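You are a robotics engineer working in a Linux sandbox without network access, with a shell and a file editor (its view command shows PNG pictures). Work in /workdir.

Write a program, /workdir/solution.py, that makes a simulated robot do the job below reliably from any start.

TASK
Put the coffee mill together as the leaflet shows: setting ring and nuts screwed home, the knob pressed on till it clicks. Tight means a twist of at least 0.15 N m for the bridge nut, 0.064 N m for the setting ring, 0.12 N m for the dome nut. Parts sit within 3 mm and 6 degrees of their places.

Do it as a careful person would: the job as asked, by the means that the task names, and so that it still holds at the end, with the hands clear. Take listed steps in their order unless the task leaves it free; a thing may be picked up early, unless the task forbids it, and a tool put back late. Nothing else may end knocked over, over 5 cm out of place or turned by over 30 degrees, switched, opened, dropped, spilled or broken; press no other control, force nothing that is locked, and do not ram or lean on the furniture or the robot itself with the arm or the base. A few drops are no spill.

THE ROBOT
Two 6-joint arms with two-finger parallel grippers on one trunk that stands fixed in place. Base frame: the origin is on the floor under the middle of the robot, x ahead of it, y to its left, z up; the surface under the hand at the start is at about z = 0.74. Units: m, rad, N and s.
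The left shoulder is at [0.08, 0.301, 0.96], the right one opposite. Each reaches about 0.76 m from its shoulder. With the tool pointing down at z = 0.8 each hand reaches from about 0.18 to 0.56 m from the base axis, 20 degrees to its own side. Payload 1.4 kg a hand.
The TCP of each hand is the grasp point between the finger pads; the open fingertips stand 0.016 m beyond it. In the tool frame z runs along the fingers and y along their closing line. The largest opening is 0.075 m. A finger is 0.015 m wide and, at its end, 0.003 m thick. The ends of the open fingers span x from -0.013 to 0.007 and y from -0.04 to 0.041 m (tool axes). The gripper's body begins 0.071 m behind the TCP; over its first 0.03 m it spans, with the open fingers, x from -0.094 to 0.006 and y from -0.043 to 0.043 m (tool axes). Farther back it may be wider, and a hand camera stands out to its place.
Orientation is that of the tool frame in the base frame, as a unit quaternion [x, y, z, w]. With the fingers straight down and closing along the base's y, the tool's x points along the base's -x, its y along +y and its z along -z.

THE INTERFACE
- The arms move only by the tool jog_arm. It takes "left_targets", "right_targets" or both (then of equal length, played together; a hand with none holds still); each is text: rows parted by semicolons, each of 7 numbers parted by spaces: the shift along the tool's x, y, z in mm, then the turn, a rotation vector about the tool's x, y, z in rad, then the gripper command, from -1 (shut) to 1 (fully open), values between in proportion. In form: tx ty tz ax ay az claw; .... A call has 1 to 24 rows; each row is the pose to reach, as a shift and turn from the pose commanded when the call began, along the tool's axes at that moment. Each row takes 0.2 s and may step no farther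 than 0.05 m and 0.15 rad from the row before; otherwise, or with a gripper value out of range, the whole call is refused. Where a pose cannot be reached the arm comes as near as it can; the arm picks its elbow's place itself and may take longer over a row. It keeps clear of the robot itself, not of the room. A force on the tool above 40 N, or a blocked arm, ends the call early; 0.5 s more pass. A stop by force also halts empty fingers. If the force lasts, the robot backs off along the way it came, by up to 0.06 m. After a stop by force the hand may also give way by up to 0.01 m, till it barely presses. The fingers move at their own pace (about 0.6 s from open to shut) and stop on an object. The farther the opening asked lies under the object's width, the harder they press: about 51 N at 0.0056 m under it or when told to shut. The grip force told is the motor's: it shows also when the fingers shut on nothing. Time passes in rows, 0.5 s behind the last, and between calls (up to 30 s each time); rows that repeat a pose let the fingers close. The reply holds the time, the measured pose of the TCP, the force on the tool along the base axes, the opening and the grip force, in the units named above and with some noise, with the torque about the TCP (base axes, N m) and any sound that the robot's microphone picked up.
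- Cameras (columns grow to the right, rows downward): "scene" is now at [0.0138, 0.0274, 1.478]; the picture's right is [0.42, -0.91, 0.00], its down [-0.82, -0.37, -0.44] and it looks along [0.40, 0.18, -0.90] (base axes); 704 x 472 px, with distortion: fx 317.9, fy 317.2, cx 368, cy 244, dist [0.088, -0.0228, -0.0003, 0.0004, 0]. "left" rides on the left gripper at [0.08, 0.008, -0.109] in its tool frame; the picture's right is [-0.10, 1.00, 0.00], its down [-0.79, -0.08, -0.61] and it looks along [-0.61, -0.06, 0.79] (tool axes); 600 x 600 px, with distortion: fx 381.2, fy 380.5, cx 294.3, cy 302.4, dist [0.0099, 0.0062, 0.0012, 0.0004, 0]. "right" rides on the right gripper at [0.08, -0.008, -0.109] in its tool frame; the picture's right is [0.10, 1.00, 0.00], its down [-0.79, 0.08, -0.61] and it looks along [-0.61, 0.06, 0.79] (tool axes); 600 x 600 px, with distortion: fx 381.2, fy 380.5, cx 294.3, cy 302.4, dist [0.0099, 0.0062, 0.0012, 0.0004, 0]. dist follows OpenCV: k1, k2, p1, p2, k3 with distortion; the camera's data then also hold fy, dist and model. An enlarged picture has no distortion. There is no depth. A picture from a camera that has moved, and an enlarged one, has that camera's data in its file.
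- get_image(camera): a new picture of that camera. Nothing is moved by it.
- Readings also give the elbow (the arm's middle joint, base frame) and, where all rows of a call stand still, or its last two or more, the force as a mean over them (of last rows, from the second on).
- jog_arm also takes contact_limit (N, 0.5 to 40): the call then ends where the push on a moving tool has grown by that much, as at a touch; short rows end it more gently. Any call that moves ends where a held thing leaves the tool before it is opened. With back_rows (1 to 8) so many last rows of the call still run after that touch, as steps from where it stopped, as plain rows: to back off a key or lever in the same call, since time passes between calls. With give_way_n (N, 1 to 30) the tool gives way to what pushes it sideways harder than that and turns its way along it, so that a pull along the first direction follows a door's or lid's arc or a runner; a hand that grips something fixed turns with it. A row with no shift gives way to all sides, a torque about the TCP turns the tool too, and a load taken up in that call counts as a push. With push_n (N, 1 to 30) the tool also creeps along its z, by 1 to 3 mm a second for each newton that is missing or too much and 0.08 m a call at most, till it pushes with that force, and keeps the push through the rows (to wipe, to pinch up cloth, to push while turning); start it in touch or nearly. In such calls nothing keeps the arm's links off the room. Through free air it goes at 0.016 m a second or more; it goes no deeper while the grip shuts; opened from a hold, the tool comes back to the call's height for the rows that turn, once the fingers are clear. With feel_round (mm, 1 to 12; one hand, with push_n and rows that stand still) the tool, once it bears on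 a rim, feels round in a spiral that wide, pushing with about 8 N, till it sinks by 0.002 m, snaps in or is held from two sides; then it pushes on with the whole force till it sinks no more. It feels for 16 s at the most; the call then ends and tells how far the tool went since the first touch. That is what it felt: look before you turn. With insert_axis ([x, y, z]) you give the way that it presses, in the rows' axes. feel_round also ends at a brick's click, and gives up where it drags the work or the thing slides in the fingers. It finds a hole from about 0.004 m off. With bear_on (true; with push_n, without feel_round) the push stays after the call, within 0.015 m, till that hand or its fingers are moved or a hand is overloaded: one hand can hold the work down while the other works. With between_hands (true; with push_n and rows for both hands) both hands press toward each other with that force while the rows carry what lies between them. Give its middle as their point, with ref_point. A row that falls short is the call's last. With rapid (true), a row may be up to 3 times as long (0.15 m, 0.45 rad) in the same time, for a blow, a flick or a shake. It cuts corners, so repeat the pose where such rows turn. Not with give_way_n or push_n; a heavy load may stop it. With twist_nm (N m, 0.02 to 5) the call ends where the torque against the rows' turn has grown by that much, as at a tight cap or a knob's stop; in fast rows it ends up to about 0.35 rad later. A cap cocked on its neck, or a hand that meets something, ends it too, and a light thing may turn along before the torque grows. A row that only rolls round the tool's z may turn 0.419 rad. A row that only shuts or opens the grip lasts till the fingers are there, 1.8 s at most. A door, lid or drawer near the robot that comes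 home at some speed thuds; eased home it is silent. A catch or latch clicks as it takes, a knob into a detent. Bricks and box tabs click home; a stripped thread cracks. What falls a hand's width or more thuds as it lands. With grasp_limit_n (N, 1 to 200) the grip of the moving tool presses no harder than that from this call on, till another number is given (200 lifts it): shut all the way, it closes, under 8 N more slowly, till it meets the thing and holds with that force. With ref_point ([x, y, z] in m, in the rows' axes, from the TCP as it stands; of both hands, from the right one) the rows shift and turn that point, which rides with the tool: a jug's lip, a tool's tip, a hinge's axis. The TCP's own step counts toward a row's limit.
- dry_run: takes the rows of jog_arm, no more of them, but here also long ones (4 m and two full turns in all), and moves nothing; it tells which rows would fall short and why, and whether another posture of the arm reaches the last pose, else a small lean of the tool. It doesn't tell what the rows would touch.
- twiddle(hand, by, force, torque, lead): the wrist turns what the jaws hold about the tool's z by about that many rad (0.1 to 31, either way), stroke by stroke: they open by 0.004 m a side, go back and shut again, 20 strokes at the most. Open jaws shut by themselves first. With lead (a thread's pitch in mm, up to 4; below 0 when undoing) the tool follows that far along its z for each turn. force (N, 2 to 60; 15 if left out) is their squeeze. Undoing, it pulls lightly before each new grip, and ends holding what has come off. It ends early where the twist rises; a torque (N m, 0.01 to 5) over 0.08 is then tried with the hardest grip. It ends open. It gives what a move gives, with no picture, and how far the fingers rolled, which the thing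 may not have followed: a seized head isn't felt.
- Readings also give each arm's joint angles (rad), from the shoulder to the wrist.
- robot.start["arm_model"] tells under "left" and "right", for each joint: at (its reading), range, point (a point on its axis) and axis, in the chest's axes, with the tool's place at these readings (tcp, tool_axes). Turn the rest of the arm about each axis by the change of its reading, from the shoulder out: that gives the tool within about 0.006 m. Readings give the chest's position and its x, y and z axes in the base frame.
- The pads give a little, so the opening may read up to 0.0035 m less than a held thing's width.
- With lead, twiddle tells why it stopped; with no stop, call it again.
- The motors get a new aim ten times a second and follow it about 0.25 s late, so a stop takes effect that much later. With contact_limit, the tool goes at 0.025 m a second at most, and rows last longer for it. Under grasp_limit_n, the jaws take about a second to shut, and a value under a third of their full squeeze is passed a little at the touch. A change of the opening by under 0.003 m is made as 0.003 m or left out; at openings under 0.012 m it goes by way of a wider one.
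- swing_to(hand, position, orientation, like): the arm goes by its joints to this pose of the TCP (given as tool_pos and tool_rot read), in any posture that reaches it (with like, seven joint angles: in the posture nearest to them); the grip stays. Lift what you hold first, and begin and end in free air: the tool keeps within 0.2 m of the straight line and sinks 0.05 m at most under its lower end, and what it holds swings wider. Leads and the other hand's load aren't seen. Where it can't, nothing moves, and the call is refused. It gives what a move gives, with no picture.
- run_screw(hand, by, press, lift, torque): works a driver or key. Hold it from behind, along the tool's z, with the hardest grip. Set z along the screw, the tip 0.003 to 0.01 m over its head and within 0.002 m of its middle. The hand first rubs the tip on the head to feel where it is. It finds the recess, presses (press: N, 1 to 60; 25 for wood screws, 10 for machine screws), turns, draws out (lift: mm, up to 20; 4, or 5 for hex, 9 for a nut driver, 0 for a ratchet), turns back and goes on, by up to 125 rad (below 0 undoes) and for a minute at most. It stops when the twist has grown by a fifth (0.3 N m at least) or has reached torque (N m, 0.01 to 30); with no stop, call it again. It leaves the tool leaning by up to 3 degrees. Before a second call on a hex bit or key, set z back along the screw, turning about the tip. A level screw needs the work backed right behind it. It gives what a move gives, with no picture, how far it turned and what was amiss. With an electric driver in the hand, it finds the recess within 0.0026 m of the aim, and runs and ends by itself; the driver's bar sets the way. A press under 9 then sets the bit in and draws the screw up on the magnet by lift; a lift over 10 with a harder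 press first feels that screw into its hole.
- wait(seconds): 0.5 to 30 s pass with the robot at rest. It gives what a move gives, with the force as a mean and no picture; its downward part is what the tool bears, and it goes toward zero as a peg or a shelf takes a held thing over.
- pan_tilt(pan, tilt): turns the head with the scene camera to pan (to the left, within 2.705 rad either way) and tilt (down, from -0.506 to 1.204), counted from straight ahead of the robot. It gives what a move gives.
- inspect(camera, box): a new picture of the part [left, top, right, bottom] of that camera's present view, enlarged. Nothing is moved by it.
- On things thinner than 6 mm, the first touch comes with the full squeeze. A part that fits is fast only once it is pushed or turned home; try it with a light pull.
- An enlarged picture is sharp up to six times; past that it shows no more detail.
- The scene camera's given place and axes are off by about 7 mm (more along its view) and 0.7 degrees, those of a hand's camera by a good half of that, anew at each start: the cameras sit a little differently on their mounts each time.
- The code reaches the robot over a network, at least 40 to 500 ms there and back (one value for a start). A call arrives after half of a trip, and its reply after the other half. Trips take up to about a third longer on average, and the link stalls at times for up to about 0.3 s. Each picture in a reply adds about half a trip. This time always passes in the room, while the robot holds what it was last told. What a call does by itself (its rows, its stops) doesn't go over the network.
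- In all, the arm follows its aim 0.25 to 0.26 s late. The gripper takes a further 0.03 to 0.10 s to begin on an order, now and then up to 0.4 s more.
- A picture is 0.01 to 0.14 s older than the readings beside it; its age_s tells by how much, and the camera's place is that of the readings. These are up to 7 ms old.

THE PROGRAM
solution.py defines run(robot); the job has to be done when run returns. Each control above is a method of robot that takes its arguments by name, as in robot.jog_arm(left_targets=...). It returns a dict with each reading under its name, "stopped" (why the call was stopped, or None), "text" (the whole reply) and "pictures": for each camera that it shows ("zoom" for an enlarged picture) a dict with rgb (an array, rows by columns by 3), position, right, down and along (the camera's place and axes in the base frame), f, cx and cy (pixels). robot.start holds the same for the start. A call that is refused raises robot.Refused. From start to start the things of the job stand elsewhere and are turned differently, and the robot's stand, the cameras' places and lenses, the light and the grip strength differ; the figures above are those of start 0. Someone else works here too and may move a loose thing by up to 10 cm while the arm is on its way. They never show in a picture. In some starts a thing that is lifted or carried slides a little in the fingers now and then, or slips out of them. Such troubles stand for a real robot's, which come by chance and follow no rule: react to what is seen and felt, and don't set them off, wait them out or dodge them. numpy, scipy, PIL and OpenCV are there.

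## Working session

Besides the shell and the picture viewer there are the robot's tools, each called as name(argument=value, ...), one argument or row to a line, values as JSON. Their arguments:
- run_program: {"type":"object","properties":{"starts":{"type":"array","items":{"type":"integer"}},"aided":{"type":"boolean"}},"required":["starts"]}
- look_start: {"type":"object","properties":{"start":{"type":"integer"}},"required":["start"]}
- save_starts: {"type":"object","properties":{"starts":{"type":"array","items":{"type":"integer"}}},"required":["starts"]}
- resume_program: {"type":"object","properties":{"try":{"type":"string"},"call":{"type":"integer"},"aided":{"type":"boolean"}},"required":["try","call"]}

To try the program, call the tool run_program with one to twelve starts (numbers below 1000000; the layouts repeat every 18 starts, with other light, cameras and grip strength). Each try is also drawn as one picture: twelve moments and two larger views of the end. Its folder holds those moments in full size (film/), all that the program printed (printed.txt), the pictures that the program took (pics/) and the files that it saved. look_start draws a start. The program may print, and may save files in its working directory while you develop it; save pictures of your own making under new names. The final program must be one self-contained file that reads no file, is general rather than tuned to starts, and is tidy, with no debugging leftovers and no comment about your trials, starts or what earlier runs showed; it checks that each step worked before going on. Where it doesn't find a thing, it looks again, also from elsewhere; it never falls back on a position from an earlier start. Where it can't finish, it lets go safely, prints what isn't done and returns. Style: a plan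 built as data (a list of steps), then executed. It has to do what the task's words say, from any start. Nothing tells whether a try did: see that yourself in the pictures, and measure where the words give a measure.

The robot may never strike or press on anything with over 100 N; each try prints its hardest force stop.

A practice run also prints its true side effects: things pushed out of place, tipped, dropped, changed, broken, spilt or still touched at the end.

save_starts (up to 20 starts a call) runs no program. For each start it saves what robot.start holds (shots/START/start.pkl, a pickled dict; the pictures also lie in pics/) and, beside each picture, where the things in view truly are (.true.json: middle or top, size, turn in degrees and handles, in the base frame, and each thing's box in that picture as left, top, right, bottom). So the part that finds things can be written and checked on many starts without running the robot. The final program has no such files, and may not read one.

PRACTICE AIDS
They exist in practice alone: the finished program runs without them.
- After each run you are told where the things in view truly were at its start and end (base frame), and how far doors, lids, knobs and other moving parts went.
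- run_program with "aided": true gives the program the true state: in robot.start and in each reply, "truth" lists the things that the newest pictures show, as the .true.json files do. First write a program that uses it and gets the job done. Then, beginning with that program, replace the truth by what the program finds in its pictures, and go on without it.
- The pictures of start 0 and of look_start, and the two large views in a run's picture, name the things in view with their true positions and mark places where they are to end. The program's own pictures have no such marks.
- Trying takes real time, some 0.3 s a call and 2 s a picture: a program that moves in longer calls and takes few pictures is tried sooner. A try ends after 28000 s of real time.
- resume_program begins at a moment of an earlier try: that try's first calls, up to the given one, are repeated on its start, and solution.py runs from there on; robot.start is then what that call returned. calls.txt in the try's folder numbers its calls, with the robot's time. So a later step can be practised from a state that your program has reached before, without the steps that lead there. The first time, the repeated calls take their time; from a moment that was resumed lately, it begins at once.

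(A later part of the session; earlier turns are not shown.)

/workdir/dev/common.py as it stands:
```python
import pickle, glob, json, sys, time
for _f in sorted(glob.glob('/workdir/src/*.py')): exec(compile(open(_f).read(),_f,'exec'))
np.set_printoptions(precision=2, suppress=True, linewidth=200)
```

```bash
cd /workdir && P=runs/044_start1015/pics; python3 dev/mont.py 3 400 $P/1101_*.png $P/1104_*.png $P/1109_*.png $P/1113_*.png $P/1117_*.png $P/1127_*.png; cat src/30_view.py | sed -n 1,189p
```

```text
# ---------------------------------------------------------------- pictures

class View:
    """A picture without distortion. T is where its camera is thought to be."""

    def __init__(self, picture):
        rgb = picture['rgb']
        self.f, self.c = float(picture['f']), np.array([picture['cx'], picture['cy']]) - 0.5
        if 'dist' in picture:
            given = np.array([[self.f, 0, self.c[0]], [0, picture['fy'], self.c[1]], [0, 0, 1]])
            square = np.array([[self.f, 0, self.c[0]], [0, self.f, self.c[1]], [0, 0, 1]])
            maps = cv2.initUndistortRectifyMap(given, np.array(picture['dist'], float), None, square,
                                               rgb.shape[1::-1], cv2.CV_32FC1)
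            rgb = cv2.remap(rgb, *maps, cv2.INTER_CUBIC, borderMode=cv2.BORDER_REPLICATE)
        self.rgb = rgb
        self.size = np.array(rgb.shape[1::-1])
        self.told = camera_pose(picture)
        self.T = self.told

    def tone(self):
        return np.log(cv2.GaussianBlur(self.rgb.astype(np.float32), (0, 0), 0.7) + 25)

    def pixels(self, points):
        """Where points given in the camera's frame show."""
        return points[..., :2] / np.maximum(points[..., 2:], 0.005) * self.f + self.c

    def project(self, points):
        return self.pixels(apply(inv(self.T), points))

    def rays(self, pixels):
        flat = (np.asarray(pixels, float) - self.c) / self.f
        return np.concatenate([flat, np.ones(flat.shape[:-1] + (1,))], -1) @ self.T[:3, :3].T

    def on_level(self, pixels, z):
        rays = self.rays(pixels)
        return self.T[:3, 3] + rays * (z - self.T[2, 3]) / np.minimum(rays[..., 2:], -1e-3)

    def within(self, pixels, margin=3):
        return ((pixels > margin) & (pixels < self.size - 1 - margin)).all(-1)

    def contrast(self, pixels, normals, reach):
        """How sharply the colour changes along each normal, from -reach to reach pixels."""
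        steps = np.arange(-reach - 1, reach + 2)[None, :, None] * normals[:, None]
        along = np.c_[-normals[:, 1], normals[:, 0]]
        line = sum(cv2.remap(self.tone, (pixels + k * along)[:, None].astype(np.float32) + steps.astype(np.float32),
                             None, cv2.INTER_LINEAR, borderMode=cv2.BORDER_REPLICATE) for k in (-1.5, 0, 1.5)) / 3
        return colour_change(line[:, 2:] - line[:, :-2])


def stitched(pictures, f):
    """Pictures from one standing camera, joined into a view of this focal length."""
    views = [View(picture) for picture in pictures]
    low = np.min([-view.c / view.f for view in views], 0) * f
    width, height = (np.max([(view.size - view.c) / view.f for view in views], 0) * f - low).astype(int)
    rgb = np.zeros((height, width, 3), np.uint8)
    for view in views:
        placing = np.c_[np.eye(2), -view.c] * f / view.f - np.c_[np.zeros((2, 2)), low]
        cv2.warpAffine(view.rgb, placing, (width, height), rgb, cv2.INTER_CUBIC, cv2.BORDER_TRANSPARENT)
    return View(dict(pictures[0], rgb=rgb, f=f, cx=0.5 - low[0], cy=0.5 - low[1]))


def camera_pose(picture):
    axes = np.array([picture['right'], picture['down'], picture['along']], float).T
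    return pose(Rotation.from_matrix(axes).as_matrix(), picture['position'])


def colour_change(step):
    """Size of a step in tone. A change of hue counts for more than one of brightness, which shadows also make."""
    grey = step.mean(-1, keepdims=True)
    return np.sqrt(grey[..., 0] ** 2 + 2 * ((step - grey) ** 2).sum(-1))


def hidden(points, solids, slack=0.0008):
    """Which points lie behind any of the solids (shape, pose), all in the camera's frame."""
    depth = np.linalg.norm(points, axis=1)
    rays = points / depth[:, None]
    out = np.zeros(len(points), bool)
    for shape, T in solids:
        centre = apply(T, shape.centre)
        ahead = rays @ centre
        near = np.flatnonzero(~out & (centre @ centre - ahead ** 2 < shape.radius ** 2)
                              & (depth > ahead - shape.radius))
        if not len(near):
            continue
        eye = -T[:3, :3].T @ T[:3, 3]
        plane = ((shape.tris[:, 0] - eye) * shape.normals).sum(1)
        front = plane < 0
        a, b, c = (shape.tris[front] - eye).transpose(1, 0, 2)
        d = (rays[near] @ T[:3, :3]).astype(np.float32)
        inside = np.ones((len(near), len(a)), bool)
        for u, v in ((a, b), (b, c), (c, a)):
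            inside &= d @ unit(np.cross(u, v)).T.astype(np.float32) <= 1e-7
        i, j = np.nonzero(inside)
        meet = plane[front][j] / np.minimum((d[i] * shape.normals[front][j]).sum(1), -1e-9)
        out[near[i[meet < depth[near[i]] - slack]]] = True
    return out


def share_shown(view, shape, T, others):
    """How much of a shape at T (camera's frame) is within a view and not hidden by anything else."""
    points = apply(T, shape.skin[0][::4])
    return np.mean(view.within(view.pixels(points)) & ~hidden(points, others, 0.004))


def visible_edges(view, shape, T, others=(), count=200):
    """Points on the visible edges of a shape at T (camera's frame), in the shape's own frame.

    Returns the points and the edge that each is on."""
    eye = -T[:3, :3].T @ T[:3, 3]
    facing = np.einsum('ijk,ik->ij', shape.sides, eye - shape.ends[:, 0]) > 0
    edges = np.flatnonzero((facing[:, 0] != facing[:, 1]) | shape.crease & facing[:, 0])
    ends = apply(T, shape.ends[edges])
    edges, ends = edges[ends[:, :, 2].max(1) > 0.02], ends[ends[:, :, 2].max(1) > 0.02]
    seen = np.clip(view.pixels(ends), -view.size, 2 * view.size)
    length = np.linalg.norm(seen[:, 1] - seen[:, 0], axis=1)
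    total = np.cumsum(length)
    if not len(edges) or total[-1] < 8:
        return np.zeros((0, 3)), np.zeros(0, int)
    marks = np.arange(1.0, total[-1], max(2.0, total[-1] / (count * 8)))
    k = np.searchsorted(total, marks)
    part = ((total[k] - marks) / length[k])[:, None]
    edges = edges[k]
    points = shape.ends[edges, 0] * part + shape.ends[edges, 1] * (1 - part)
    there = apply(T, points)
    keep = np.flatnonzero((there[:, 2] > 0.02) & view.within(view.pixels(there)))
    if len(keep) > 1.5 * count:
        keep = keep[np.linspace(0, len(keep) - 1, int(1.5 * count)).astype(int)]
    keep = keep[~hidden(there[keep], [(shape, T), *others])]
    return points[keep], edges[keep]


def edge_normals(view, shape, T, points, edges):
    way = unit(shape.ends[edges, 1] - shape.ends[edges, 0])
    along = unit(view.pixels(apply(T, points + way * 1e-4)) - view.pixels(apply(T, points)))
    return np.c_[-along[:, 1], along[:, 0]]


def peaks(contrast, count=4):
    """Offsets and strengths of the sharpest edges in each row of a contrast table."""
    left, middle, right = contrast[:, :-2], contrast[:, 1:-1], contrast[:, 2:]
    strength = np.where((middle > left) & (middle >= right), middle, 0)
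    best = np.argsort(-strength, 1)[:, :count]
    left, middle, right, strength = (np.take_along_axis(v, best, 1) for v in (left, middle, right, strength))
    offset = best + 1 - (contrast.shape[1] - 1) / 2 + 0.5 * (left - right) / np.minimum(left - 2 * middle + right, -1e-6)
    return np.where(strength > 0, offset, 1e3), strength ** 2 / (strength ** 2 + 0.07 ** 2)


def gradients(tone):
    """The products xx, xy and yy of a picture's gradients, with hue weighted as in colour_change."""
    mix = np.vstack([np.full(3, 1 / 3), np.sqrt(2) * (np.eye(3) - 1 / 3)]).astype(np.float32)
    gx, gy = (cv2.transform(cv2.Sobel(tone, cv2.CV_32F, *d, scale=0.25), mix) for d in ((1, 0), (0, 1)))
    return [np.einsum('ijk,ijk->ij', a, b) for a, b in ((gx, gx), (gx, gy), (gy, gy))]


class EdgeMap:
    """Edge strength in a part of a picture by direction, tolerant to a pixel or two, for sliding outlines over it."""

    WAYS = 8

    def __init__(self, view, low, high, scale):
        margin = 10 / scale
        self.corner = np.clip(low - margin, 0, view.size - 2 * margin).astype(int)
        far = np.clip(high + margin, self.corner + 2 * margin, view.size).astype(int)
        self.scale = scale
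        tone = cv2.resize(view.tone[self.corner[1]:far[1], self.corner[0]:far[0]], None, fx=scale, fy=scale,
                          interpolation=cv2.INTER_AREA)
        xx, xy, yy = gradients(tone)
        whole = xx + yy + 1e-9
        power = whole / (whole + 0.07 ** 2)
        self.maps = []
        for a in np.arange(self.WAYS) * np.pi / self.WAYS:
            c, s = float(np.cos(a)), float(np.sin(a))
            share = (c * c * xx + 2 * c * s * xy + s * s * yy) / whole
            share *= share
            strength = cv2.GaussianBlur(cv2.dilate(power * share * share, np.ones((3, 3), np.uint8)), (0, 0), 1.2)
            self.maps.append(strength - 0.6 * cv2.blur(strength, (15, 15)))

    def slide(self, pixels, normals, reach):
        """Mean edge strength under an outline for each shift of up to reach (x, y) of this map's pixels."""
        height, width = self.maps[0].shape
        rx, ry = reach
        total = np.zeros((2 * ry + 1, 2 * rx + 1), np.float32)
        ways = np.rint(np.arctan2(normals[:, 1], normals[:, 0]) / np.pi * self.WAYS).astype(int) % self.WAYS
        for (x, y), way in zip(np.rint((pixels - self.corner + 0.5) * self.scale - 0.5).astype(int).tolist(), ways.tolist()):
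            x0, x1, y0, y1 = max(x - rx, 0), min(x + rx + 1, width), max(y - ry, 0), min(y + ry + 1, height)
            if x0 < x1 and y0 < y1:
                total[y0 - y + ry:y1 - y + ry, x0 - x + rx:x1 - x + rx] += self.maps[way][y0:y1, x0:x1]
        return total / max(len(pixels), 1)
```

View /tmp/m.png

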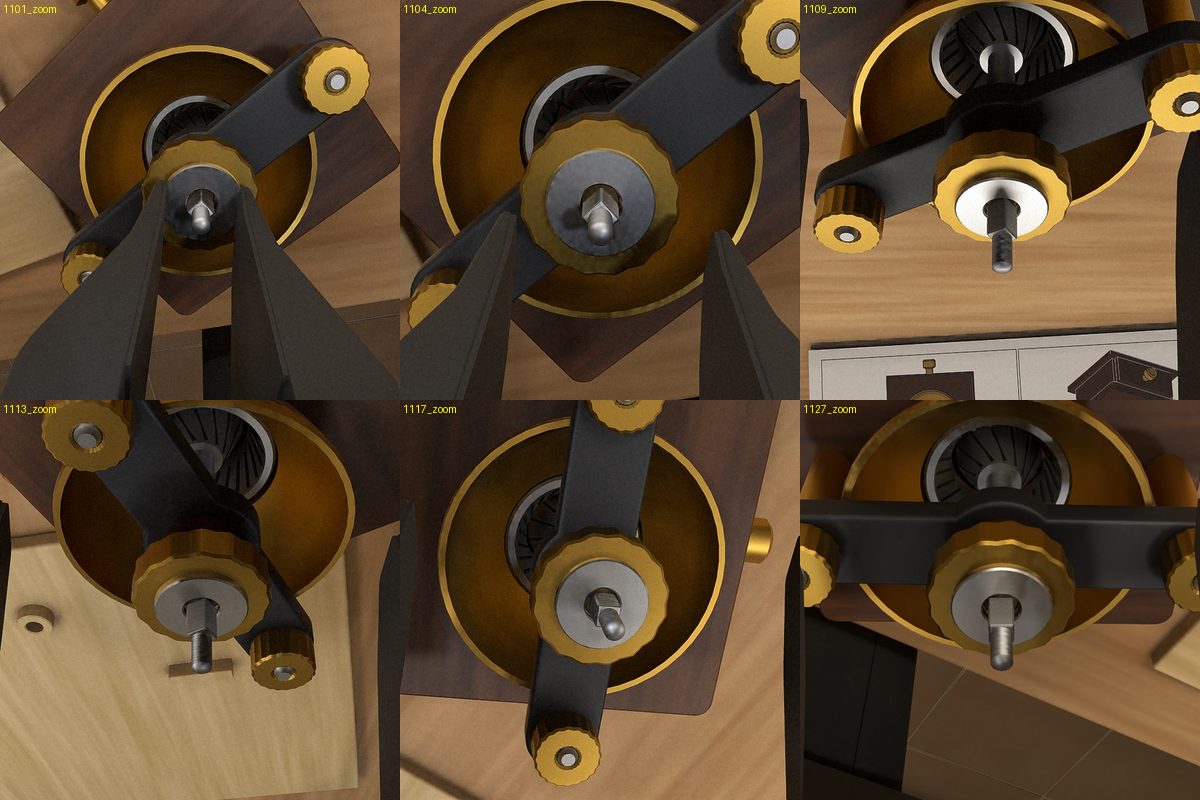

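save_starts(
  starts=[1015],
)

```text
shots/1015: start.pkl, pics/000_scene.true.json, pics/000_right.true.json, pics/000_left.true.json
```

```bash
cd /workdir && cat src/87_screw.py
```

```text
# ---------------------------------------------------------------- turning things on their axis

class Turning:
    """The left hand stands upright over a step's axis, its fingertips at a height, and turns what it pinches there."""

    def __init__(self, mill, step, body, width, tips):
        self.mill, self.rig, self.eyes, self.world, self.step = mill, mill.rig, mill.eyes, mill.world, step
        self.arm, self.helper = self.world.arms['left'], self.world.arms['right']
        self.body, self.width, self.opening, self.tips = body, width, width + 0.010, tips
        self.engaged, self.higher = [], 0.0
        T = self.tool(0)
        self.rolls = np.arange(-24, 25) * 0.1 - inverse(self.arm.hand, T)[5]
        self.tools = np.array([T @ turn(z=roll) for roll in self.rolls])
        self.reached = np.array([leeway(self.arm.solve(tool)) > 0.08 for tool in self.tools])
        things = self.world.obstacles(self.arm, mill.case, arms=False)
        self.reached = self.clear_of(things[things[:, 2] > T[2, 3] - TIP + 0.003])
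        self.first, self.last = self.widest(self.reached)

    def tool(self, roll):
        """The tool's pose at this roll, which counts clockwise."""
        place = self.mill.place(self.step, self.tips()) @ shift(z=TIP + self.higher)
        return pose(swing(UP, place[:3, 2]) @ DOWN[:3, :3], place[:3, 3]) @ turn(z=roll)

    def clear_of(self, obstacles):
        """Which rolls are reached with the hand clear of these obstacles."""
        def clear(tool):
            fingers, rest = self.world.clearance(self.arm.hand, tool, self.opening, obstacles, floor=False)
            return fingers > 0.0025 and rest > 0.012
        return np.array([reached and clear(tool) for tool, reached in zip(self.tools, self.reached)])

    def widest(self, free):
        """The ends of the longest stroke within the free rolls."""
        runs = [list(rolls) for good, rolls in itertools.groupby(range(len(free)), free.__getitem__) if good]
        best = max(runs, key=len, default=[0])
        return self.rolls[best[0]], self.rolls[best[-1]]

    def rolled(self):
        middle = (self.first + self.last) / 2
        return middle + yaw_of(inv(self.tool(middle)) @ self.arm.T)

    def roll(self, to, pitch=0.0, pace=1.7):
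        """Turn about the axis. Where the robot will not go, the strokes are cut short from then on."""
        now = self.rolled()
        rolls = np.linspace(now, to, int(abs(to - now)) + 2)[1:]
        whole = self.rig.glide(self.arm, *(self.tool(roll) @ shift(z=pitch * abs(roll - now) / (2 * np.pi)) for roll in rolls),
                               pace=pace, rapid=pace > 1)
        if self.rig.fell_short():
            within = min if to > now else max
            self.first, self.last = [within(end, self.rolled() - 0.15 * np.sign(to - now)) for end in (self.first, self.last)]
        return whole

    def come_down(self, roll):
        if abs(self.last - self.first) < 0.5:
            raise Trouble(f'the {self.body.name} is out of reach')
        self.rig.travel(self.arm, self.arm.nearest(shift(z=0.035) @ self.tool(roll)), self.opening)
        self.mill.expect(self.eyes.look(self.arm), self.world[self.step.name])
        self.engaged.append((self.arm, self.opening))
        self.rig.glide(self.arm, self.tool(roll), pace=0.3)

    def look(self):
        body = self.world[self.step.name]
        self.mill.on_axis(self.step, 0.8 * MM)
        self.mill.case.unsettle((0.5 * MM, 0.5 * MM, 0), (0, 0, 0.008))
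        self.eyes.take_in(self.eyes.picture(self.arm.hand, apply(body.T, body.shape.corners), 300))

    def regrip(self, roll, *squeezes):
        """Take hold anew at this roll. Fingers that shut on something wider than the part try again higher up."""
        rig, arm = self.rig, self.arm
        for _ in range(3):
            if not arm.asked:
                rig.grip(arm, self.opening, relaxed=True)
                self.roll(roll)
            self.look()
            roll = np.clip(roll, *sorted((self.first, self.last)))
            rig.settle(arm, self.tool(roll), tolerances=(1.5 * MM, 1.5 * MM, 1.3 * MM, 0.03, 0.03, 0.06))
            for squeeze in squeezes:
                rig.grip(arm, 0.0, squeeze)
            if arm.opening < self.width - 0.0045:
                raise Lost(self.body, 'is not between the fingers')
            if arm.opening < max(self.width, 0.008) + 0.002:
                return
            self.higher += 0.002
        raise Trouble(f'the fingers shut on something wider than the {self.body.name}')

    def end_at(self, roll):
        self.roll(roll, pace=0.6)
        self.rig.settle(self.arm, self.tool(roll), tolerances=(2.5 * MM, 2.5 * MM, 2.5 * MM, 0.05, 0.05, 0.012))

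    def __enter__(self):
        return self

    def __exit__(self, *_):
        for arm, opening in reversed(self.engaged):
            self.rig.grip(arm, opening, relaxed=True)
            self.rig.glide(arm, shift(z=0.042) @ arm.T, pace=0.4)

    def on_flats(self):
        return self.arm.opening < self.width - 0.0006

    def square(self, yaw):
        """Turn the spindle until its square is in line with yaw. Fingers that shut on its corners try again askew.

        They shut gently at first, as a jerk would loosen the setting ring."""
        middle = (self.first + self.last) / 2
        roll = middle + wrap(yaw_of(self.tool(middle)) - yaw, np.pi / 2)
        self.rig.park(self.helper)
        self.come_down(roll)
        for askew in (0.0, 0.7, 0.35):
            self.regrip(roll + askew * np.sign(middle - roll), 6, 200)
            if self.on_flats():
                return self.end_at(roll)
        raise Trouble('the flats of the spindle are not found')

    def swivel(self, yaw):
        """Turn the spindle until the crank points along yaw."""
        crank, middle, most = self.world['crank'], (self.first + self.last) / 2, self.last - self.first - 0.4

        def miss():
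            return np.clip(wrap(yaw_of(crank.T) - yaw), -most, most)

        self.rig.park(self.helper)
        self.come_down(middle - miss() / 2)
        self.regrip(middle - miss() / 2, 25)
        for _ in range(3):
            self.mill.sight_crank(self.arm)
            if abs(miss()) < 0.012:
                break
            before = self.rolled()
            self.end_at(np.clip(before + miss(), self.first, self.last))
            crank.respin(before - self.rolled())


# Where the other hand holds a part against the turning, how wide it is there and how far the fingers reach past it
# (mm), and their pitches (degrees).
STEADY = {'setting ring': ((0, 0, 1.5), 35.0, 4.5, (-89, -86, -83, -80)),
          'crank': ((82, 0, 21), 11.0, 10, (-89, -83, -77, -68, -55, 50, 58, 66))}


class Screwing(Turning):
    """Runs a threaded part down in strokes, with a grip that slips at the seat, and then tightens it.

    The setting ring is held still instead, and the spindle is turned backward into it."""

    def __init__(self, mill, step):
        body = mill.world[step.name]
        self.backward = step.held == step.name
        self.sense = -1 if self.backward else 1

        def tips():
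            above = np.clip(mill.offset(step)[1], 0, step.thread + 1)
            return step.seat + (max(above + 11.5, 14) if self.backward else max(above + 1, 4.5 if step.held else 3.4))

        super().__init__(mill, step, body, SQUARE if self.backward else 2 * body.shape.high[0], tips)
        self.squeeze = 200 if self.backward else 0.3 / self.width

    def widest(self, free):
        return super().widest(free)[::self.sense]

    def side_hold(self):
        """The other hand's grip, and its pose against the point it holds, that leave the longest stroke free."""
        helper, body = self.helper, self.world[self.step.held]
        point, width, depth, pitches = STEADY[body.kind]
        place = pose(None, apply(body.T, np.array(point) * MM) - UP * (self.step.thread - 1) * MM * self.backward)
        grips = [Grip(body, pose(), width, depth, pitch, 0) for pitch in np.radians(pitches)]
        for grip in grips:
            grip.cost, grip.back = 0.0, 0.003
        holds = Holds(self.world, helper, Station(spun(place, 36), UP * 0.04), grips, self.world.obstacles(helper, arms=False))
        if body.kind == 'crank':
            holds.costs[np.abs(holds.tools[..., :3, 1] @ body.T[:3, 1]) < 0.62] = np.inf
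        strokes, fingers = {}, fingers_shape(width * MM).cloud()
        while (at := holds.best()) not in strokes:
            if at is None:
                raise Trouble(f'the {body.name} cannot be held from the side')
            hand = np.vstack([apply(holds.tools[at], fingers), helper.skin(helper.solve(holds.tools[at]), width * MM)])
            strokes[at] = self.widest(self.clear_of(hand))
            holds.costs[at] += 6 / (np.ptp(strokes[at]) + 0.3) - 1.3 if np.ptp(strokes[at]) > 0.55 else np.inf
        self.first, self.last = strokes[at]
        return grips[at[1]], inv(place) @ holds.tools[at]

    def steady(self):
        """Hold a part from the side with the other hand."""
        helper, body = self.helper, self.world[self.step.held]
        point = STEADY[body.kind][0]
        grip, spin = self.side_hold()

        def tool(above):
            return pose(None, apply(body.T, np.array(point) * MM) + UP * above) @ spin

        self.rig.park(self.arm)
        self.rig.travel(helper, helper.solve(tool(0.04)), grip.opening)
        self.engaged.append((helper, grip.opening))
        if body.kind == 'crank':
            body.unsettle(0, 0.04, np.zeros(3))
            self.mill.sight_crank(helper)
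        for above in (0.036, 0.018, 0.0):
            self.rig.glide(helper, tool(above), pace=0.4)
            self.eyes.look(helper)
            self.rig.settle(helper, tool(above), tolerances=(2 * MM, 2 * MM, 1.5 * MM, 0.04, 0.04, 0.04))
        self.rig.grip(helper, 0.0, 14)
        if helper.opening < grip.width - 0.008:
            raise Lost(body, 'is not between the fingers')
        if body.kind == 'crank':
            self.rig.grip(helper, helper.opening + 0.007, relaxed=True)
            body.unsettle(0, (0, 0, 0.03), np.zeros(3))

    def twist(self):
        """The torque that the tool puts on the part (N m), less the wrist's own friction."""
        return self.sense * self.rig.reply[self.arm.hand + '_ft_torque'][2] - STICKING[5] * STIFFNESS[5]

    def tighten(self):
        """Turn on in small steps with the hardest grip, bearing down. Tells whether the torque was reached.

        Fingers that stand askew on the spindle's square go on to its next flats, unless it wedges them open."""
        rig, arm, twists = self.rig, self.arm, [0.0, 0.0]
        self.regrip(self.first, 200)
        T, down = forward(arm.hand, arm.q), jacobian(arm.hand, arm.q)[2] * (0 if self.step.held else -4) / STIFFNESS
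        roll, begun, narrowest = 0.02, 0.0, arm.opening
        while roll < min(abs(self.last - self.first), begun + 0.9):
            rig.command(arm, [inverse(arm.hand, T @ turn(z=self.sense * roll)) + down] * 2)
            twists.append(self.twist())
            narrowest = min(narrowest, arm.opening)
            wedged = self.backward and arm.opening > narrowest + 0.0005 and twists[-1] > 0.08
            if wedged or np.mean(twists[-3:]) > self.step.torque:
                print(f'The {self.step.name} is tight, with {max(twists[-2:]):.2f} N m.')
                return True
            if self.backward and not self.on_flats():
                roll = begun = roll + 0.035
            elif roll > begun + (0.45 if self.backward else 0.25) and max(twists) < 0.06:
                break
            roll += 0.035
        return False

    def run(self):
        rig, arm, helper, step = self.rig, self.arm, self.helper, self.step
        if step.held:
            self.steady()
        else:
            rig.park(helper)
        self.come_down(self.first)
        holding, turns, needed = forward(helper.hand, helper.q), 0.0, step.thread / step.pitch
        while turns < 2 * needed + 2 and (stroke := abs(self.last - self.first) / (2 * np.pi)) > 0.07:
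            if self.backward:
                sunk = shift(z=-min(turns * step.pitch, step.thread - 1) * MM) @ holding
                rig.press(helper, -1.5 * UP, inverse(helper.hand, sunk), rows=1)
            self.regrip(self.first, self.squeeze)
            whole = self.roll(self.last, 0.0 if self.backward else step.pitch * MM) or rig.fell_short()
            turns, above = turns + stroke, self.mill.offset(step)[1]
            if whole and self.twist() + self.sense * arm.lead[5] * STIFFNESS[5] < 0.21:
                self.body.sink(np.clip(above, 0, step.pitch * stroke) * MM)
                if above > 0.6 and turns < needed + 1:
                    continue
            if self.tighten():
                return
            if self.backward:
                rig.grip(helper, 0.0, min(rig.reply[helper.hand + '_grasp_force'] + 6, 26))
        raise Trouble(f'the {step.name} does not get tight')
```

```bash
cd /workdir && cmp solution.py dev/solution_044.py && echo same && wc -l solution.py && ls runs | tail -14 && ls runs/044_start1015 && cat dev/mont.py
```

```text
same
3093 solution.py
042_start181
043_start181
044_start1012
044_start1013
044_start1014
044_start1015
044_start1016
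044_start1017
044_start1018
044_start1019
044_start1020
044_start1021
044_start1022
044_start1023
calls.txt
film
film.png
pics
printed.txt
solution.py
import sys
from PIL import Image, ImageDraw
def mont(files,out,cols=4,size=400):
    ims=[Image.open(f).convert('RGB') for f in files]
    h=int(size*max(i.size[1]/i.size[0] for i in ims)); rows=(len(ims)+cols-1)//cols
    o=Image.new('RGB',(cols*size,rows*h))
    for k,(f,im) in enumerate(zip(files,ims)):
        im=im.resize((size,int(size*im.size[1]/im.size[0])),Image.LANCZOS); ImageDraw.Draw(im).text((3,3),f.split('/')[-1][:-4],fill=(255,255,0))
        o.paste(im,((k%cols)*size,(k//cols)*h))
    o.save(out)
if __name__=='__main__': mont(sys.argv[3:],'/tmp/m.png',int(sys.argv[1]),int(sys.argv[2]))
```

```bash
cd /workdir && cat src/85_mill.py
```

```text
# ---------------------------------------------------------------- the steps of the job

@dataclasses.dataclass
class Step:
    """One thing to do with one part. Heights are in mm over the case's foot, x in mm along the bridge.

    The part goes down along its guide, past the mouths (where it first meets something narrow) to its seat, and is
    let go drop above that. A threaded part stops at first by thread short of its seat, and takes torque (N m).
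    What is held by the other hand meanwhile keeps the spindle from turning along.
    A part that has only a short way to go first feels for the height of its mouth with a brim, so far (mm) off its axis.
    The drawer's heights count from the case's middle out through the opening."""
    action: str
    name: str
    seat: float = 0.0
    mouths: tuple = ()
    guide: str = 'case'
    x: float = 0.0
    drop: float = 0.0
    thread: float = 0.0
    pitch: float = 0.0
    torque: float = 0.0
    held: str = ''
    brim: float = 0.0

    @property
    def end(self):
        """The height at which the part is let go."""
        return self.seat + self.thread + self.drop

    @property
    def bearer(self):
        """What the part moves with once it is on."""
        return 'crank' if self.guide == 'crank' else 'case'


SILL, HUB, SQUARE = 10 * MM, 9.5 * MM, 6.0 * MM


class Mill:
    """Puts parts onto the mill."""

    def __init__(self, hands):
        self.hands, self.rig, self.eyes, self.world = hands, hands.rig, hands.eyes, hands.world
        self.case = self.world['case']

    def place(self, step, height):
        """The pose on a step's axis at this height."""
        case = self.case.T
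        if step.name == 'drawer':
            return case @ shift(0, -height * MM, SILL)
        if step.guide == 'case':
            return case @ shift(step.x * MM, 0, height * MM)
        guide = self.world[step.guide].T
        guide = guide @ shift(step.x * MM)
        return guide @ shift(z=(case[2, 3] + height * MM - guide[2, 3]) / guide[2, 2])

    def offset(self, step):
        """How far a part is from its seat: sideways and upward (mm), and its tilt (degrees)."""
        T = inv(self.place(step, step.seat)) @ self.world[step.name].T
        return norm(T[:2, 3]) / MM, T[2, 3] / MM, np.degrees(angle(T[:3, 2], UP))

    def on_axis(self, step, play):
        """A part is on its step's axis, wherever it was thought to be. Along it, it may have moved by about play (m)."""
        body = self.world[step.name]
        body.unsettle((0.5 * MM, 0.5 * MM, play), (0.02, 0.02, 0), np.zeros(3))
        frame = body.frame().seen_from(self.world[step.guide].frame() @ shift(step.x * MM))
        self.world.belief.observe(frame.J[[0, 1, 3, 4]], np.r_[-frame.T[:2, 3], rotvec(swing(frame.T[:3, 2], UP))[:2]],
                                  [0.35 * MM] * 2 + [min(0.015, 0.5 * MM / body.shape.high[2])] * 2)
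        if step.guide == 'spindle':
            self.on_axis(Step('', 'spindle'), 0.1 * MM)

    def expect(self, seen, part=None):
        """Make sure that the mill is among the things just seen, and this part of it."""
        if not any(self.case in (body, body.parent) for body in seen):
            raise Lost(self.case, 'is not where it was')
        if part and part not in seen:
            raise Lost(part, 'is not seen on the mill')

    def find(self, step):
        """Look over the table. A part that cannot be seen yet may come to light later."""
        finder = self.hands.finder
        for arm in self.world.arms.values():
            self.eyes.find_fingers(arm)
        finder.survey()
        if not all(self.world[name].known for name in BOARDS):
            raise Trouble('the boards are not seen')
        finder.seek(self.world[step.name])
        for body in finder.missing():
            with contextlib.suppress(Trouble):
                finder.seek(body)

    def stand(self, step):
        """See which way the case faces, and stand it where both hands can work on it."""
        if self.case.parent:
            self.hands.set_aside(self.case)
        self.hands.finder.face_case()
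        for bother in (1.2, 3, 6):
            poses, costs = sites(self.world)
            if costs[0] < costs.min() + bother:
                return
            station = Station(poses[1:], cost=3 * costs[1:])
            self.hands.put_down(self.hands.fetch(self.world[step.name], station), station)

    def bring(self, step, spins, way=None):
        """Fetch a part and hold it before its place, turned in one of these ways against the case.

        Returns the arm, and the part's goal as a function of height."""
        body, hands = self.world[step.name], self.hands
        place = pose(self.case.T[:3, :3], self.place(step, step.end)[:3, 3])
        way = UP * (step.mouths[0] + 14 - step.end) * MM if way is None else way
        station = Station([place @ turn(z=spin) for spin in spins], way, fine=True)
        arm = hands.fetch(body, station)
        chosen = hands.hold_at(arm, station)[1]
        spin = inv(self.case.T) @ chosen
        self.expect(hands.carry(arm, shift(*way) @ chosen))

        def goal(height):
            place = self.place(step, height)
            return stood(body.T, place, True) if body.shape.turned else pose((self.case.T @ spin)[:3, :3], place[:3, 3])
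        return arm, goal

    def line_up(self, arm, goal, across):
        """Bring the held part to a goal that is worked out anew from each look. What counts is the miss across its way."""
        body = arm.load
        self.rig.glide(arm, goal() @ inv(body.local), pace=0.3)
        for _ in range(4):
            self.hands.watch(arm)
            if norm(across @ gap(body.T, goal())[:3]) < 0.6 * MM:
                break
            self.rig.settle(arm, goal(), body.local)

    def jostle(self, step):
        """What guides a part may have given way to it."""
        if step.guide == 'spindle':
            self.world['spindle'].unsettle((0.3 * MM, 0.3 * MM, 0.1 * MM), 0.005)
        if step.guide == 'crank':
            self.world['crank'].unsettle(0, (0, 0, 0.04), np.zeros(3))

    def feel_height(self, arm, goal, step):
        """Rest the held part's brim on the top of its stud. That tells better than a picture how far from the camera it is."""
        body, mouth = arm.load, step.mouths[0]
        aside = shift(*unit(arm.T[:3, 1] * (1, 1, 0)) * step.brim * MM)
        for _ in range(2):
            self.line_up(arm, lambda: aside @ goal(mouth + 5), np.eye(3)[:2] / 2)
            self.rig.glide(arm, aside @ goal(mouth - 5) @ inv(body.local), pace=0.1)
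            frame = body.frame().seen_from(self.case.frame())
            surprise = mouth * MM - frame.T[2, 3]
            self.world.belief.observe(frame.J[2:3], np.array([surprise]), [0.15 * MM])
            self.rig.glide(arm, shift(z=3 * MM) @ arm.T, pace=0.2)
            if surprise < 3.5 * MM:
                break

    def gets_past(self, arm, mouth, out, room):
        """Push the held part past a mouth, beyond which it has so much room (mm). Tells whether it went.

        One that goes only a little may be tipping over the rim, and has to follow a deeper push as well."""
        def push(depth):
            self.rig.glide(arm, shift(*-out * depth * MM) @ mouth @ inv(arm.load.local), pace=0.1)
            return out @ gap(arm.load.T, mouth)[:3] / MM

        gone = push(6)
        return gone > 2.1 and (gone > 4.2 or room < 8 or push(9) > gone + 1.2)

    def enter(self, arm, goal, step, mouth):
        """Pass a mouth. Where the part meets the rim instead, it is drawn back and tried a little to one side,
        mostly along the camera's line of sight."""
        body, out = arm.load, unit(gap(goal(0), goal(1))[:3])
        beside = unit(np.cross(out, arm.T[:3, :3] @ SIGHT))
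        across = np.array([np.cross(beside, out), beside])
        for sideways in ((0, 0), (0, 0), (1, 0), (-1, 0), (0, 0.9), (0, -0.9), (2, 0), (-2, 0)):
            aside = shift(*sideways @ across * MM)
            self.line_up(arm, lambda: aside @ goal(mouth + 2.5), across)
            for twist in (0.0, 0.2, -0.2) if step.action == 'key' and mouth == step.mouths[-1] else (0.0,):
                if self.gets_past(arm, aside @ goal(mouth) @ turn(z=twist), out, mouth - step.end):
                    return True
            body.unsettle(0.4 * MM, 0.03, arm.grip.place[:3, 3])
            self.jostle(step)
            self.eyes.glance(body)
        return False

    def feed(self, arm, goal, step):
        """Take a part past its mouths and a little beyond where it is let go.

        A round one that sticks after the first of them is left to find its seat by itself."""
        body = arm.load
        if step.brim:
            self.feel_height(arm, goal, step)
        for mouth in step.mouths:
            if self.enter(arm, goal, step, mouth):
                continue
            if body.shape.turned and mouth != step.mouths[0]:
                return self.rig.relax(arm)
            self.draw_back(arm, goal(step.mouths[0] + 14))
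        self.rig.glide(arm, goal(step.end - 2) @ inv(body.local), pace=0.15)

    def draw_back(self, arm, T):
        """Take the held part back to a pose, and give up this attempt."""
        self.rig.glide(arm, T @ inv(arm.load.local), pace=0.2)
        arm.grip.misses += 1
        raise Trouble(f'the {arm.load.name} does not go on')

    def slide(self, step):
        """Slide the drawer in by its front, as far as the fingers can follow."""
        drawer, clear = self.world[step.name], shift(z=2.5 * MM)
        arm, goal = self.bring(step, [0.0], self.case.T[:3, :3] @ (0, -0.088, 0.025))
        self.feed(arm, lambda height: clear @ goal(height), step)
        self.hands.watch(arm)
        self.hands.let_go(arm, self.case)
        drawer.level_at(SILL, 0.4 * MM)

    def shut(self, step):
        """Push the drawer home by its knob with the shut fingers."""
        rig, drawer, arm = self.rig, self.world[step.name], self.world.arms['left']
        grips = grips_for(drawer, 'before the drawer')
        station = Station([self.place(step, step.seat - 10)], -0.045 * self.case.T[:3, 1])
        if (at := Holds(self.world, arm, station, grips, self.world.obstacles(arm, drawer, arms=False)).best()) is None:
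            raise Trouble('the knob of the drawer is out of reach')

        def touching(out, back=0.0):
            """The tool's pose at which it touches the drawer that stands out by so much."""
            return self.place(step, step.seat + out - 10) @ grips[at[1]].tool @ shift(z=-back)

        rig.park(self.world.other(arm))
        for farther in (4, 8, 14, None):
            rig.travel(arm, arm.nearest(touching(self.offset(step)[0] + 10, 0.045)), 0.0)
            drawer.unsettle((0.7 * MM, 2.5 * MM, 0), (0, 0, 0.02))
            self.expect(self.eyes.look(arm), drawer)
            if self.offset(step)[0] < 1.6:
                return
            if farther:
                rig.glide(arm, touching(self.offset(step)[0] + 10), pace=0.4)
                rig.glide(arm, touching(-farther), pace=0.15)
                rig.glide(arm, touching(10), touching(10, 0.03), pace=0.4)
                drawer.put(shift(0, -step.seat * MM, SILL), spread(0.7 * MM, 2 * MM, 0.4 * MM, [0.005] * 3), self.case)
                self.case.unsettle((2 * MM, 2 * MM, 0), (0, 0, 0.02))
        raise Trouble('the drawer does not shut')

    def lower(self, step, spins=None):
        """Lower a part onto its seat, or onto the start of its thread."""
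        body = self.world[step.name]
        if self.sits(step):
            return
        arm, goal = self.bring(step, spins or (ALL_ROUND if body.shape.turned else (0, np.pi)))
        with contextlib.suppress(Lost):
            self.feed(arm, goal, step)
            self.hands.watch(arm)
            aside, above, _ = self.offset(step)
            if aside > 5 and (step.thread or step.guide == 'spindle'):
                self.draw_back(arm, shift(z=(step.mouths[0] + 14 - step.seat - above) * MM) @ body.T)
        self.release(arm, step)

    def release(self, arm, step):
        """Let go of a part, unless it has just slipped out, and see whether it has come to its seat."""
        body = self.world[step.name]
        fall = np.clip(self.offset(step)[1] - step.thread, 0, 6 if arm.load else None) * MM
        self.jostle(step)
        arm.load = body
        self.hands.let_go(arm, self.world[step.bearer], fall)
        self.examine(arm, step)
        if step.action in ('lower', 'key'):
            body.level_at(step.seat * MM, 0.3 * MM)

    def look_again(self, arm, step, play):
        """Look at a part from another side, allowing for so much play (mm). Tells how well it is seen."""
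        body = self.world[step.name]
        arm.shunned.append(arm.T)
        if view := self.hands.finder.view_of(arm, apply(body.T, body.shape.centre), 0.19):
            self.eyes.take_in(view, [body])
            self.on_axis(step, play * MM)
            body.unsettle(0.3 * play * MM, 0.015 * play)
            if fit := self.eyes.look(arm, body).get(body):
                return fit.quality
        return 0.0

    def examine(self, arm, step):
        """Make sure that a part sits where it should, looking from other sides while that is in doubt."""
        body = self.world[step.name]
        self.on_axis(step, 1.5 * MM)
        seen = body in self.eyes.look(arm, body)
        for play in (1, 3, 6):
            if not (seen and self.sits(step)):
                seen |= self.look_again(arm, step, play) > 0
        if not seen:
            raise Lost(body, 'is not seen on its seat')
        if not self.sits(step):
            raise Trouble(f'the {body.name} does not sit right')

    def regain(self, step):
        """A part that was lost sight of over its seat may well have dropped onto it. Look for it there from two sides."""
        body, bearer, seen = self.world[step.name], self.world[step.bearer], False
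        if body.known or body.kind == 'drawer' or body.name not in self.world.belief.values or self.offset(step)[0] > 25:
            return
        seat = stood(body.T, self.place(step, step.seat + step.thread / 2), True)
        body.put(inv(bearer.T) @ seat, spread(0.4 * MM, 0.4 * MM, 2 * MM, 0.015, 0.015, 0.03), bearer)
        with contextlib.suppress(Trouble):
            seen = all(self.look_again(self.world.arms['left'], step, play) > (0.6 if 'washer' in body.kind else 0.44)
                       for play in (2, 1))
        body.known = seen

    def sight_crank(self, arm):
        """See where the crank points, as it turns at the lightest touch. Tells whether that could be seen."""
        crank, eyes = self.world['crank'], self.eyes
        view = eyes.picture(arm.hand)
        eyes.take_in(view, [crank, self.world['knob']])
        crank.unsettle(0, (0, 0, 0.08), np.zeros(3))
        for askew in 0.25 * np.array(sorted(range(-5, 6), key=abs)):
            crank.respin(askew)
            seen = eyes.measure(view, crank, eyes.blinds(view), 0.5).good
            if seen and self.world.belief.doubt(crank.frame())[5, 5] < 0.03 ** 2:
                return True
            crank.respin(-askew)
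        return False

    def sits(self, step):
        """Whether a part is known to be on its seat or on its thread."""
        body = self.world[step.name]
        if not (body.known and isinstance(body.parent, Body)):
            return False
        aside, above, tilt = self.offset(step)
        play = np.clip((step.mouths[-1] - step.seat - step.thread) / 2, 2, 5) if step.thread else 2
        return aside < 2.6 and -4 < above < step.thread + play and tilt < 5 + step.thread

    def screw(self, step):
        """Set a part on its thread and screw it home."""
        body, arm = self.world[step.name], self.world.arms['left']
        self.lower(step)
        with Screwing(self, step) as screwing:
            screwing.run()
        self.case.unsettle((1.5 * MM, 1.5 * MM, 0), (0, 0, 0.02))
        if step.held == 'crank':
            self.world['crank'].unsettle(0, 0.05, np.zeros(3))
            self.world['crank'].level_at(step.seat * MM - HUB, 0.5 * MM)
            self.sight_crank(arm)
        self.on_axis(step, 1.5 * MM)
        self.eyes.look(arm)
        self.eyes.look(arm, body)
        for each in self.world.arms.values() if step.held else ():
            self.rig.park(each)
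        if self.offset(step)[1] > 3:
            raise Trouble(f'the {body.name} is tight before it is home')
        body.level_at(step.seat * MM, 0.3 * MM)

    def toward_helper(self):
        """A turn for the crank at which the right hand can hold it. Near a diagonal, a push on it cannot tip the case."""
        wanted = -1.25 - yaw_of(self.case.T)
        off = wrap(wanted - np.pi / 4, np.pi / 2)
        return wanted - off + np.clip(off, -0.26, 0.26)

    def key(self, step):
        """Turn the spindle's square to suit the crank, and lower the crank onto it."""
        spin, spindle, crank = self.toward_helper(), self.world['spindle'], self.world[step.name]
        if self.sits(step):
            return
        if crank.known and crank.parent:
            self.hands.set_aside(crank)
        with Turning(self, Step('', 'setting ring', guide='spindle'), spindle, SQUARE, lambda: step.seat + 3) as turning:
            turning.square(yaw_of(self.case.T) + spin)
        self.lower(step, [spin])

    def press(self, step):
        """Press a part on, harder and harder, until it clicks."""
        rig, body = self.rig, self.world[step.name]
        arm, goal = self.bring(step, ALL_ROUND)
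        if not self.sight_crank(arm):
            raise Trouble('the pin of the crank is not seen')
        rig.heard = ''
        rig.grip(arm, 0.0, 200)
        with contextlib.suppress(Lost):
            self.feed(arm, goal, step)
            for force in (8, 13, 18, 23, 28, 33):
                if not rig.clicked():
                    rig.press(arm, -force * UP)
            rig.relax(arm)
            self.hands.watch(arm)
        with contextlib.suppress(Trouble if rig.clicked() else ()):
            self.release(arm, step)
        if not rig.clicked():
            raise Trouble(f'the {body.name} has not clicked')

    def point(self, step):
        """Turn the crank by the dome nut until it lies along the bridge, as the leaflet shows it."""
        crank, nut = self.world['crank'], self.world['dome nut']
        for _ in range(4):
            if abs(wrap(yaw_of(crank.local))) < 0.022:
                return
            with Turning(self, step, nut, 2 * nut.shape.high[0], lambda: step.seat) as turning:
                turning.swivel(yaw_of(self.case.T))
            self.sight_crank(turning.arm)
        raise Trouble('the crank does not stay along the bridge')
```

```bash
cd /workdir && ls runs/044_start1015/film && python3 -c "
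from PIL import Image
print(Image.open('runs/044_start1015/film.png').size)" && cat runs/044_start1015/printed.txt | tail -40 && cat dev/emu.py
```

```text
00_0s.png
01_95s.png
02_166s.png
03_337s.png
04_642s.png
05_984s.png
06_1212s.png
07_1596s.png
08_2028s.png
09_2593s.png
10_2787s.png
11_3027s.png
(1280, 1000)
The bridge nut 1 is tight, with 0.31 N m.
The bridge nut 2 is tight, with 0.32 N m.
The setting ring is tight, with 0.24 N m.
Trying again, as the lock washer is not seen on its seat.
Trying again, as the lock washer is nowhere to be seen.
Trying again, as the lock washer is nowhere to be seen.
Trying again, as the lock washer is nowhere to be seen.
Trying again, as the lock washer is nowhere to be seen.
Trying again, as the lock washer is nowhere to be seen.
Trying again, as the lock washer is nowhere to be seen.
Stopped, as the lock washer is nowhere to be seen. Not done: lock washer, crank, dome nut, knob, drawer
# emulate the estimator on the pictures of an unaided run
exec(open('/workdir/dev/common.py').read())
from PIL import Image
run='/workdir/runs/039_start1005'
class R: start=pickle.load(open('/workdir/shots/1005/start.pkl','rb'))
w=World(R.start); rig=Rig(R,w); eyes=Eyes(rig); hands=Hands(rig,eyes); mill=Mill(hands); arm=w.arms['left']; w.arms['right'].q=np.array([-1.6,.35,1.4,1.3,0,0])
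def pic(n,cam='left'):
    f=glob.glob(f'{run}/pics/{n:03d}_*.png')[0]; d=json.load(open(f[:-4]+'.json')); d['rgb']=np.array(Image.open(f).convert('RGB')); v=View(d); v.camera=cam
    if cam!='scene': T=v.told@inv(arm.mount); arm.aim=T; arm.read(T); arm.lead*=0
    v.T=eyes.camera(v).T; return v
first_pic=sorted(int(f.split('/')[-1].split('_')[0]) for f in glob.glob(run+'/pics/*zoom.png'))[0]
eyes.picture=lambda *a,**k: pic(first_pic); eyes.find_fingers(arm)
case=w['case']; case.put(shift(.346,.188,TABLE)@turn(z=np.radians(105)),spread(1e-3,1e-3,2e-4,.003,.003,.01))
for st in PLAN[4:14]: w[st.name].put(shift(st.x*MM,0,st.seat*MM),spread(4e-4,4e-4,3e-4,.004,.004,.01),case)
for n,o in((967,.016),(968,.016),(970,.016)): pass
crank=w['crank']; crank.put(shift(0,0,.138)@turn(z=np.radians(-145)),spread(4e-4,4e-4,3e-4,.02,.02,.05),case)
nut=w['dome nut']; nut.put(shift(.36,.081,.75),spread(1e-3,1e-3,3e-4,.01,.01,.01)); arm.opening=.0312
def show(n,fits): print(n,{b.name[:6]:round(f.quality,2) for b,f in fits.items() if b.name in('dome nut','crank','setting ring','spindle')},end=' ')
for n in(1045,1046,1048,1050,1052): eyes.take_in(pic(n))
g=[g for g in grips_for(nut)]; T=arm.T; nut.respin(yaw_of(inv(nut.T)@T@inv(g[0].tool@turn(y=0))))
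best=min(((norm(gap(nut.T@turn(z=h)@k.tool,T)*(100,100,100,1,1,1)),h,i) for i,k in enumerate(g) for h in (0,np.pi))); nut.respin(best[1]); grip=g[best[2]]; print(best,grip.tool)
arm.read(forward('left',arm.solve(nut.T@grip.tool))); arm.lead*=0; nut.hand_to(arm); arm.load,arm.grip,arm.opening=nut,grip,.0167
nut.unsettle((.8e-3,1.5e-3,.6e-3),(.04,.012,.04),grip.place[:3,3]); hands.between_pads(nut,grip); st=PLAN[15]
for n in (1059,1064,1066,1069,1072,0,1076,1080,0,1084,1090,1093,1095,0,1099,0,1103,1111,1117,1125,0,1136,1144,1152,1161,0,1172,1180,1188,1192,0,1196,0,1202,1204,1207,1209,1215,0,1219,0,1223,0,1227,0,1231,0,1235,1242,0,1246,1249,1253):
    if not n: nut.unsettle(.4e-3,.03,grip.place[:3,3]); mill.jostle(st); continue
    v=pic(n); eyes.follow_slide(v,nut,grip.place[:3,3]); show(n,eyes.take_in(v)); d=nut.T[:3,3]-mill.place(st,156.5)[:3,3]; s=unit((arm.T[:3,:3]@SIGHT)*(1,1,0))
    print('far/side/up',np.array([d@s,d@np.cross(UP,s),d[2]])*1e3,'tilt',np.degrees([nut.T[:3,2]@s,nut.T[:3,2]@np.cross(UP,s)]).round(),'in hand',apply(nut.local,grip.place[:3,3])*1e3)
```

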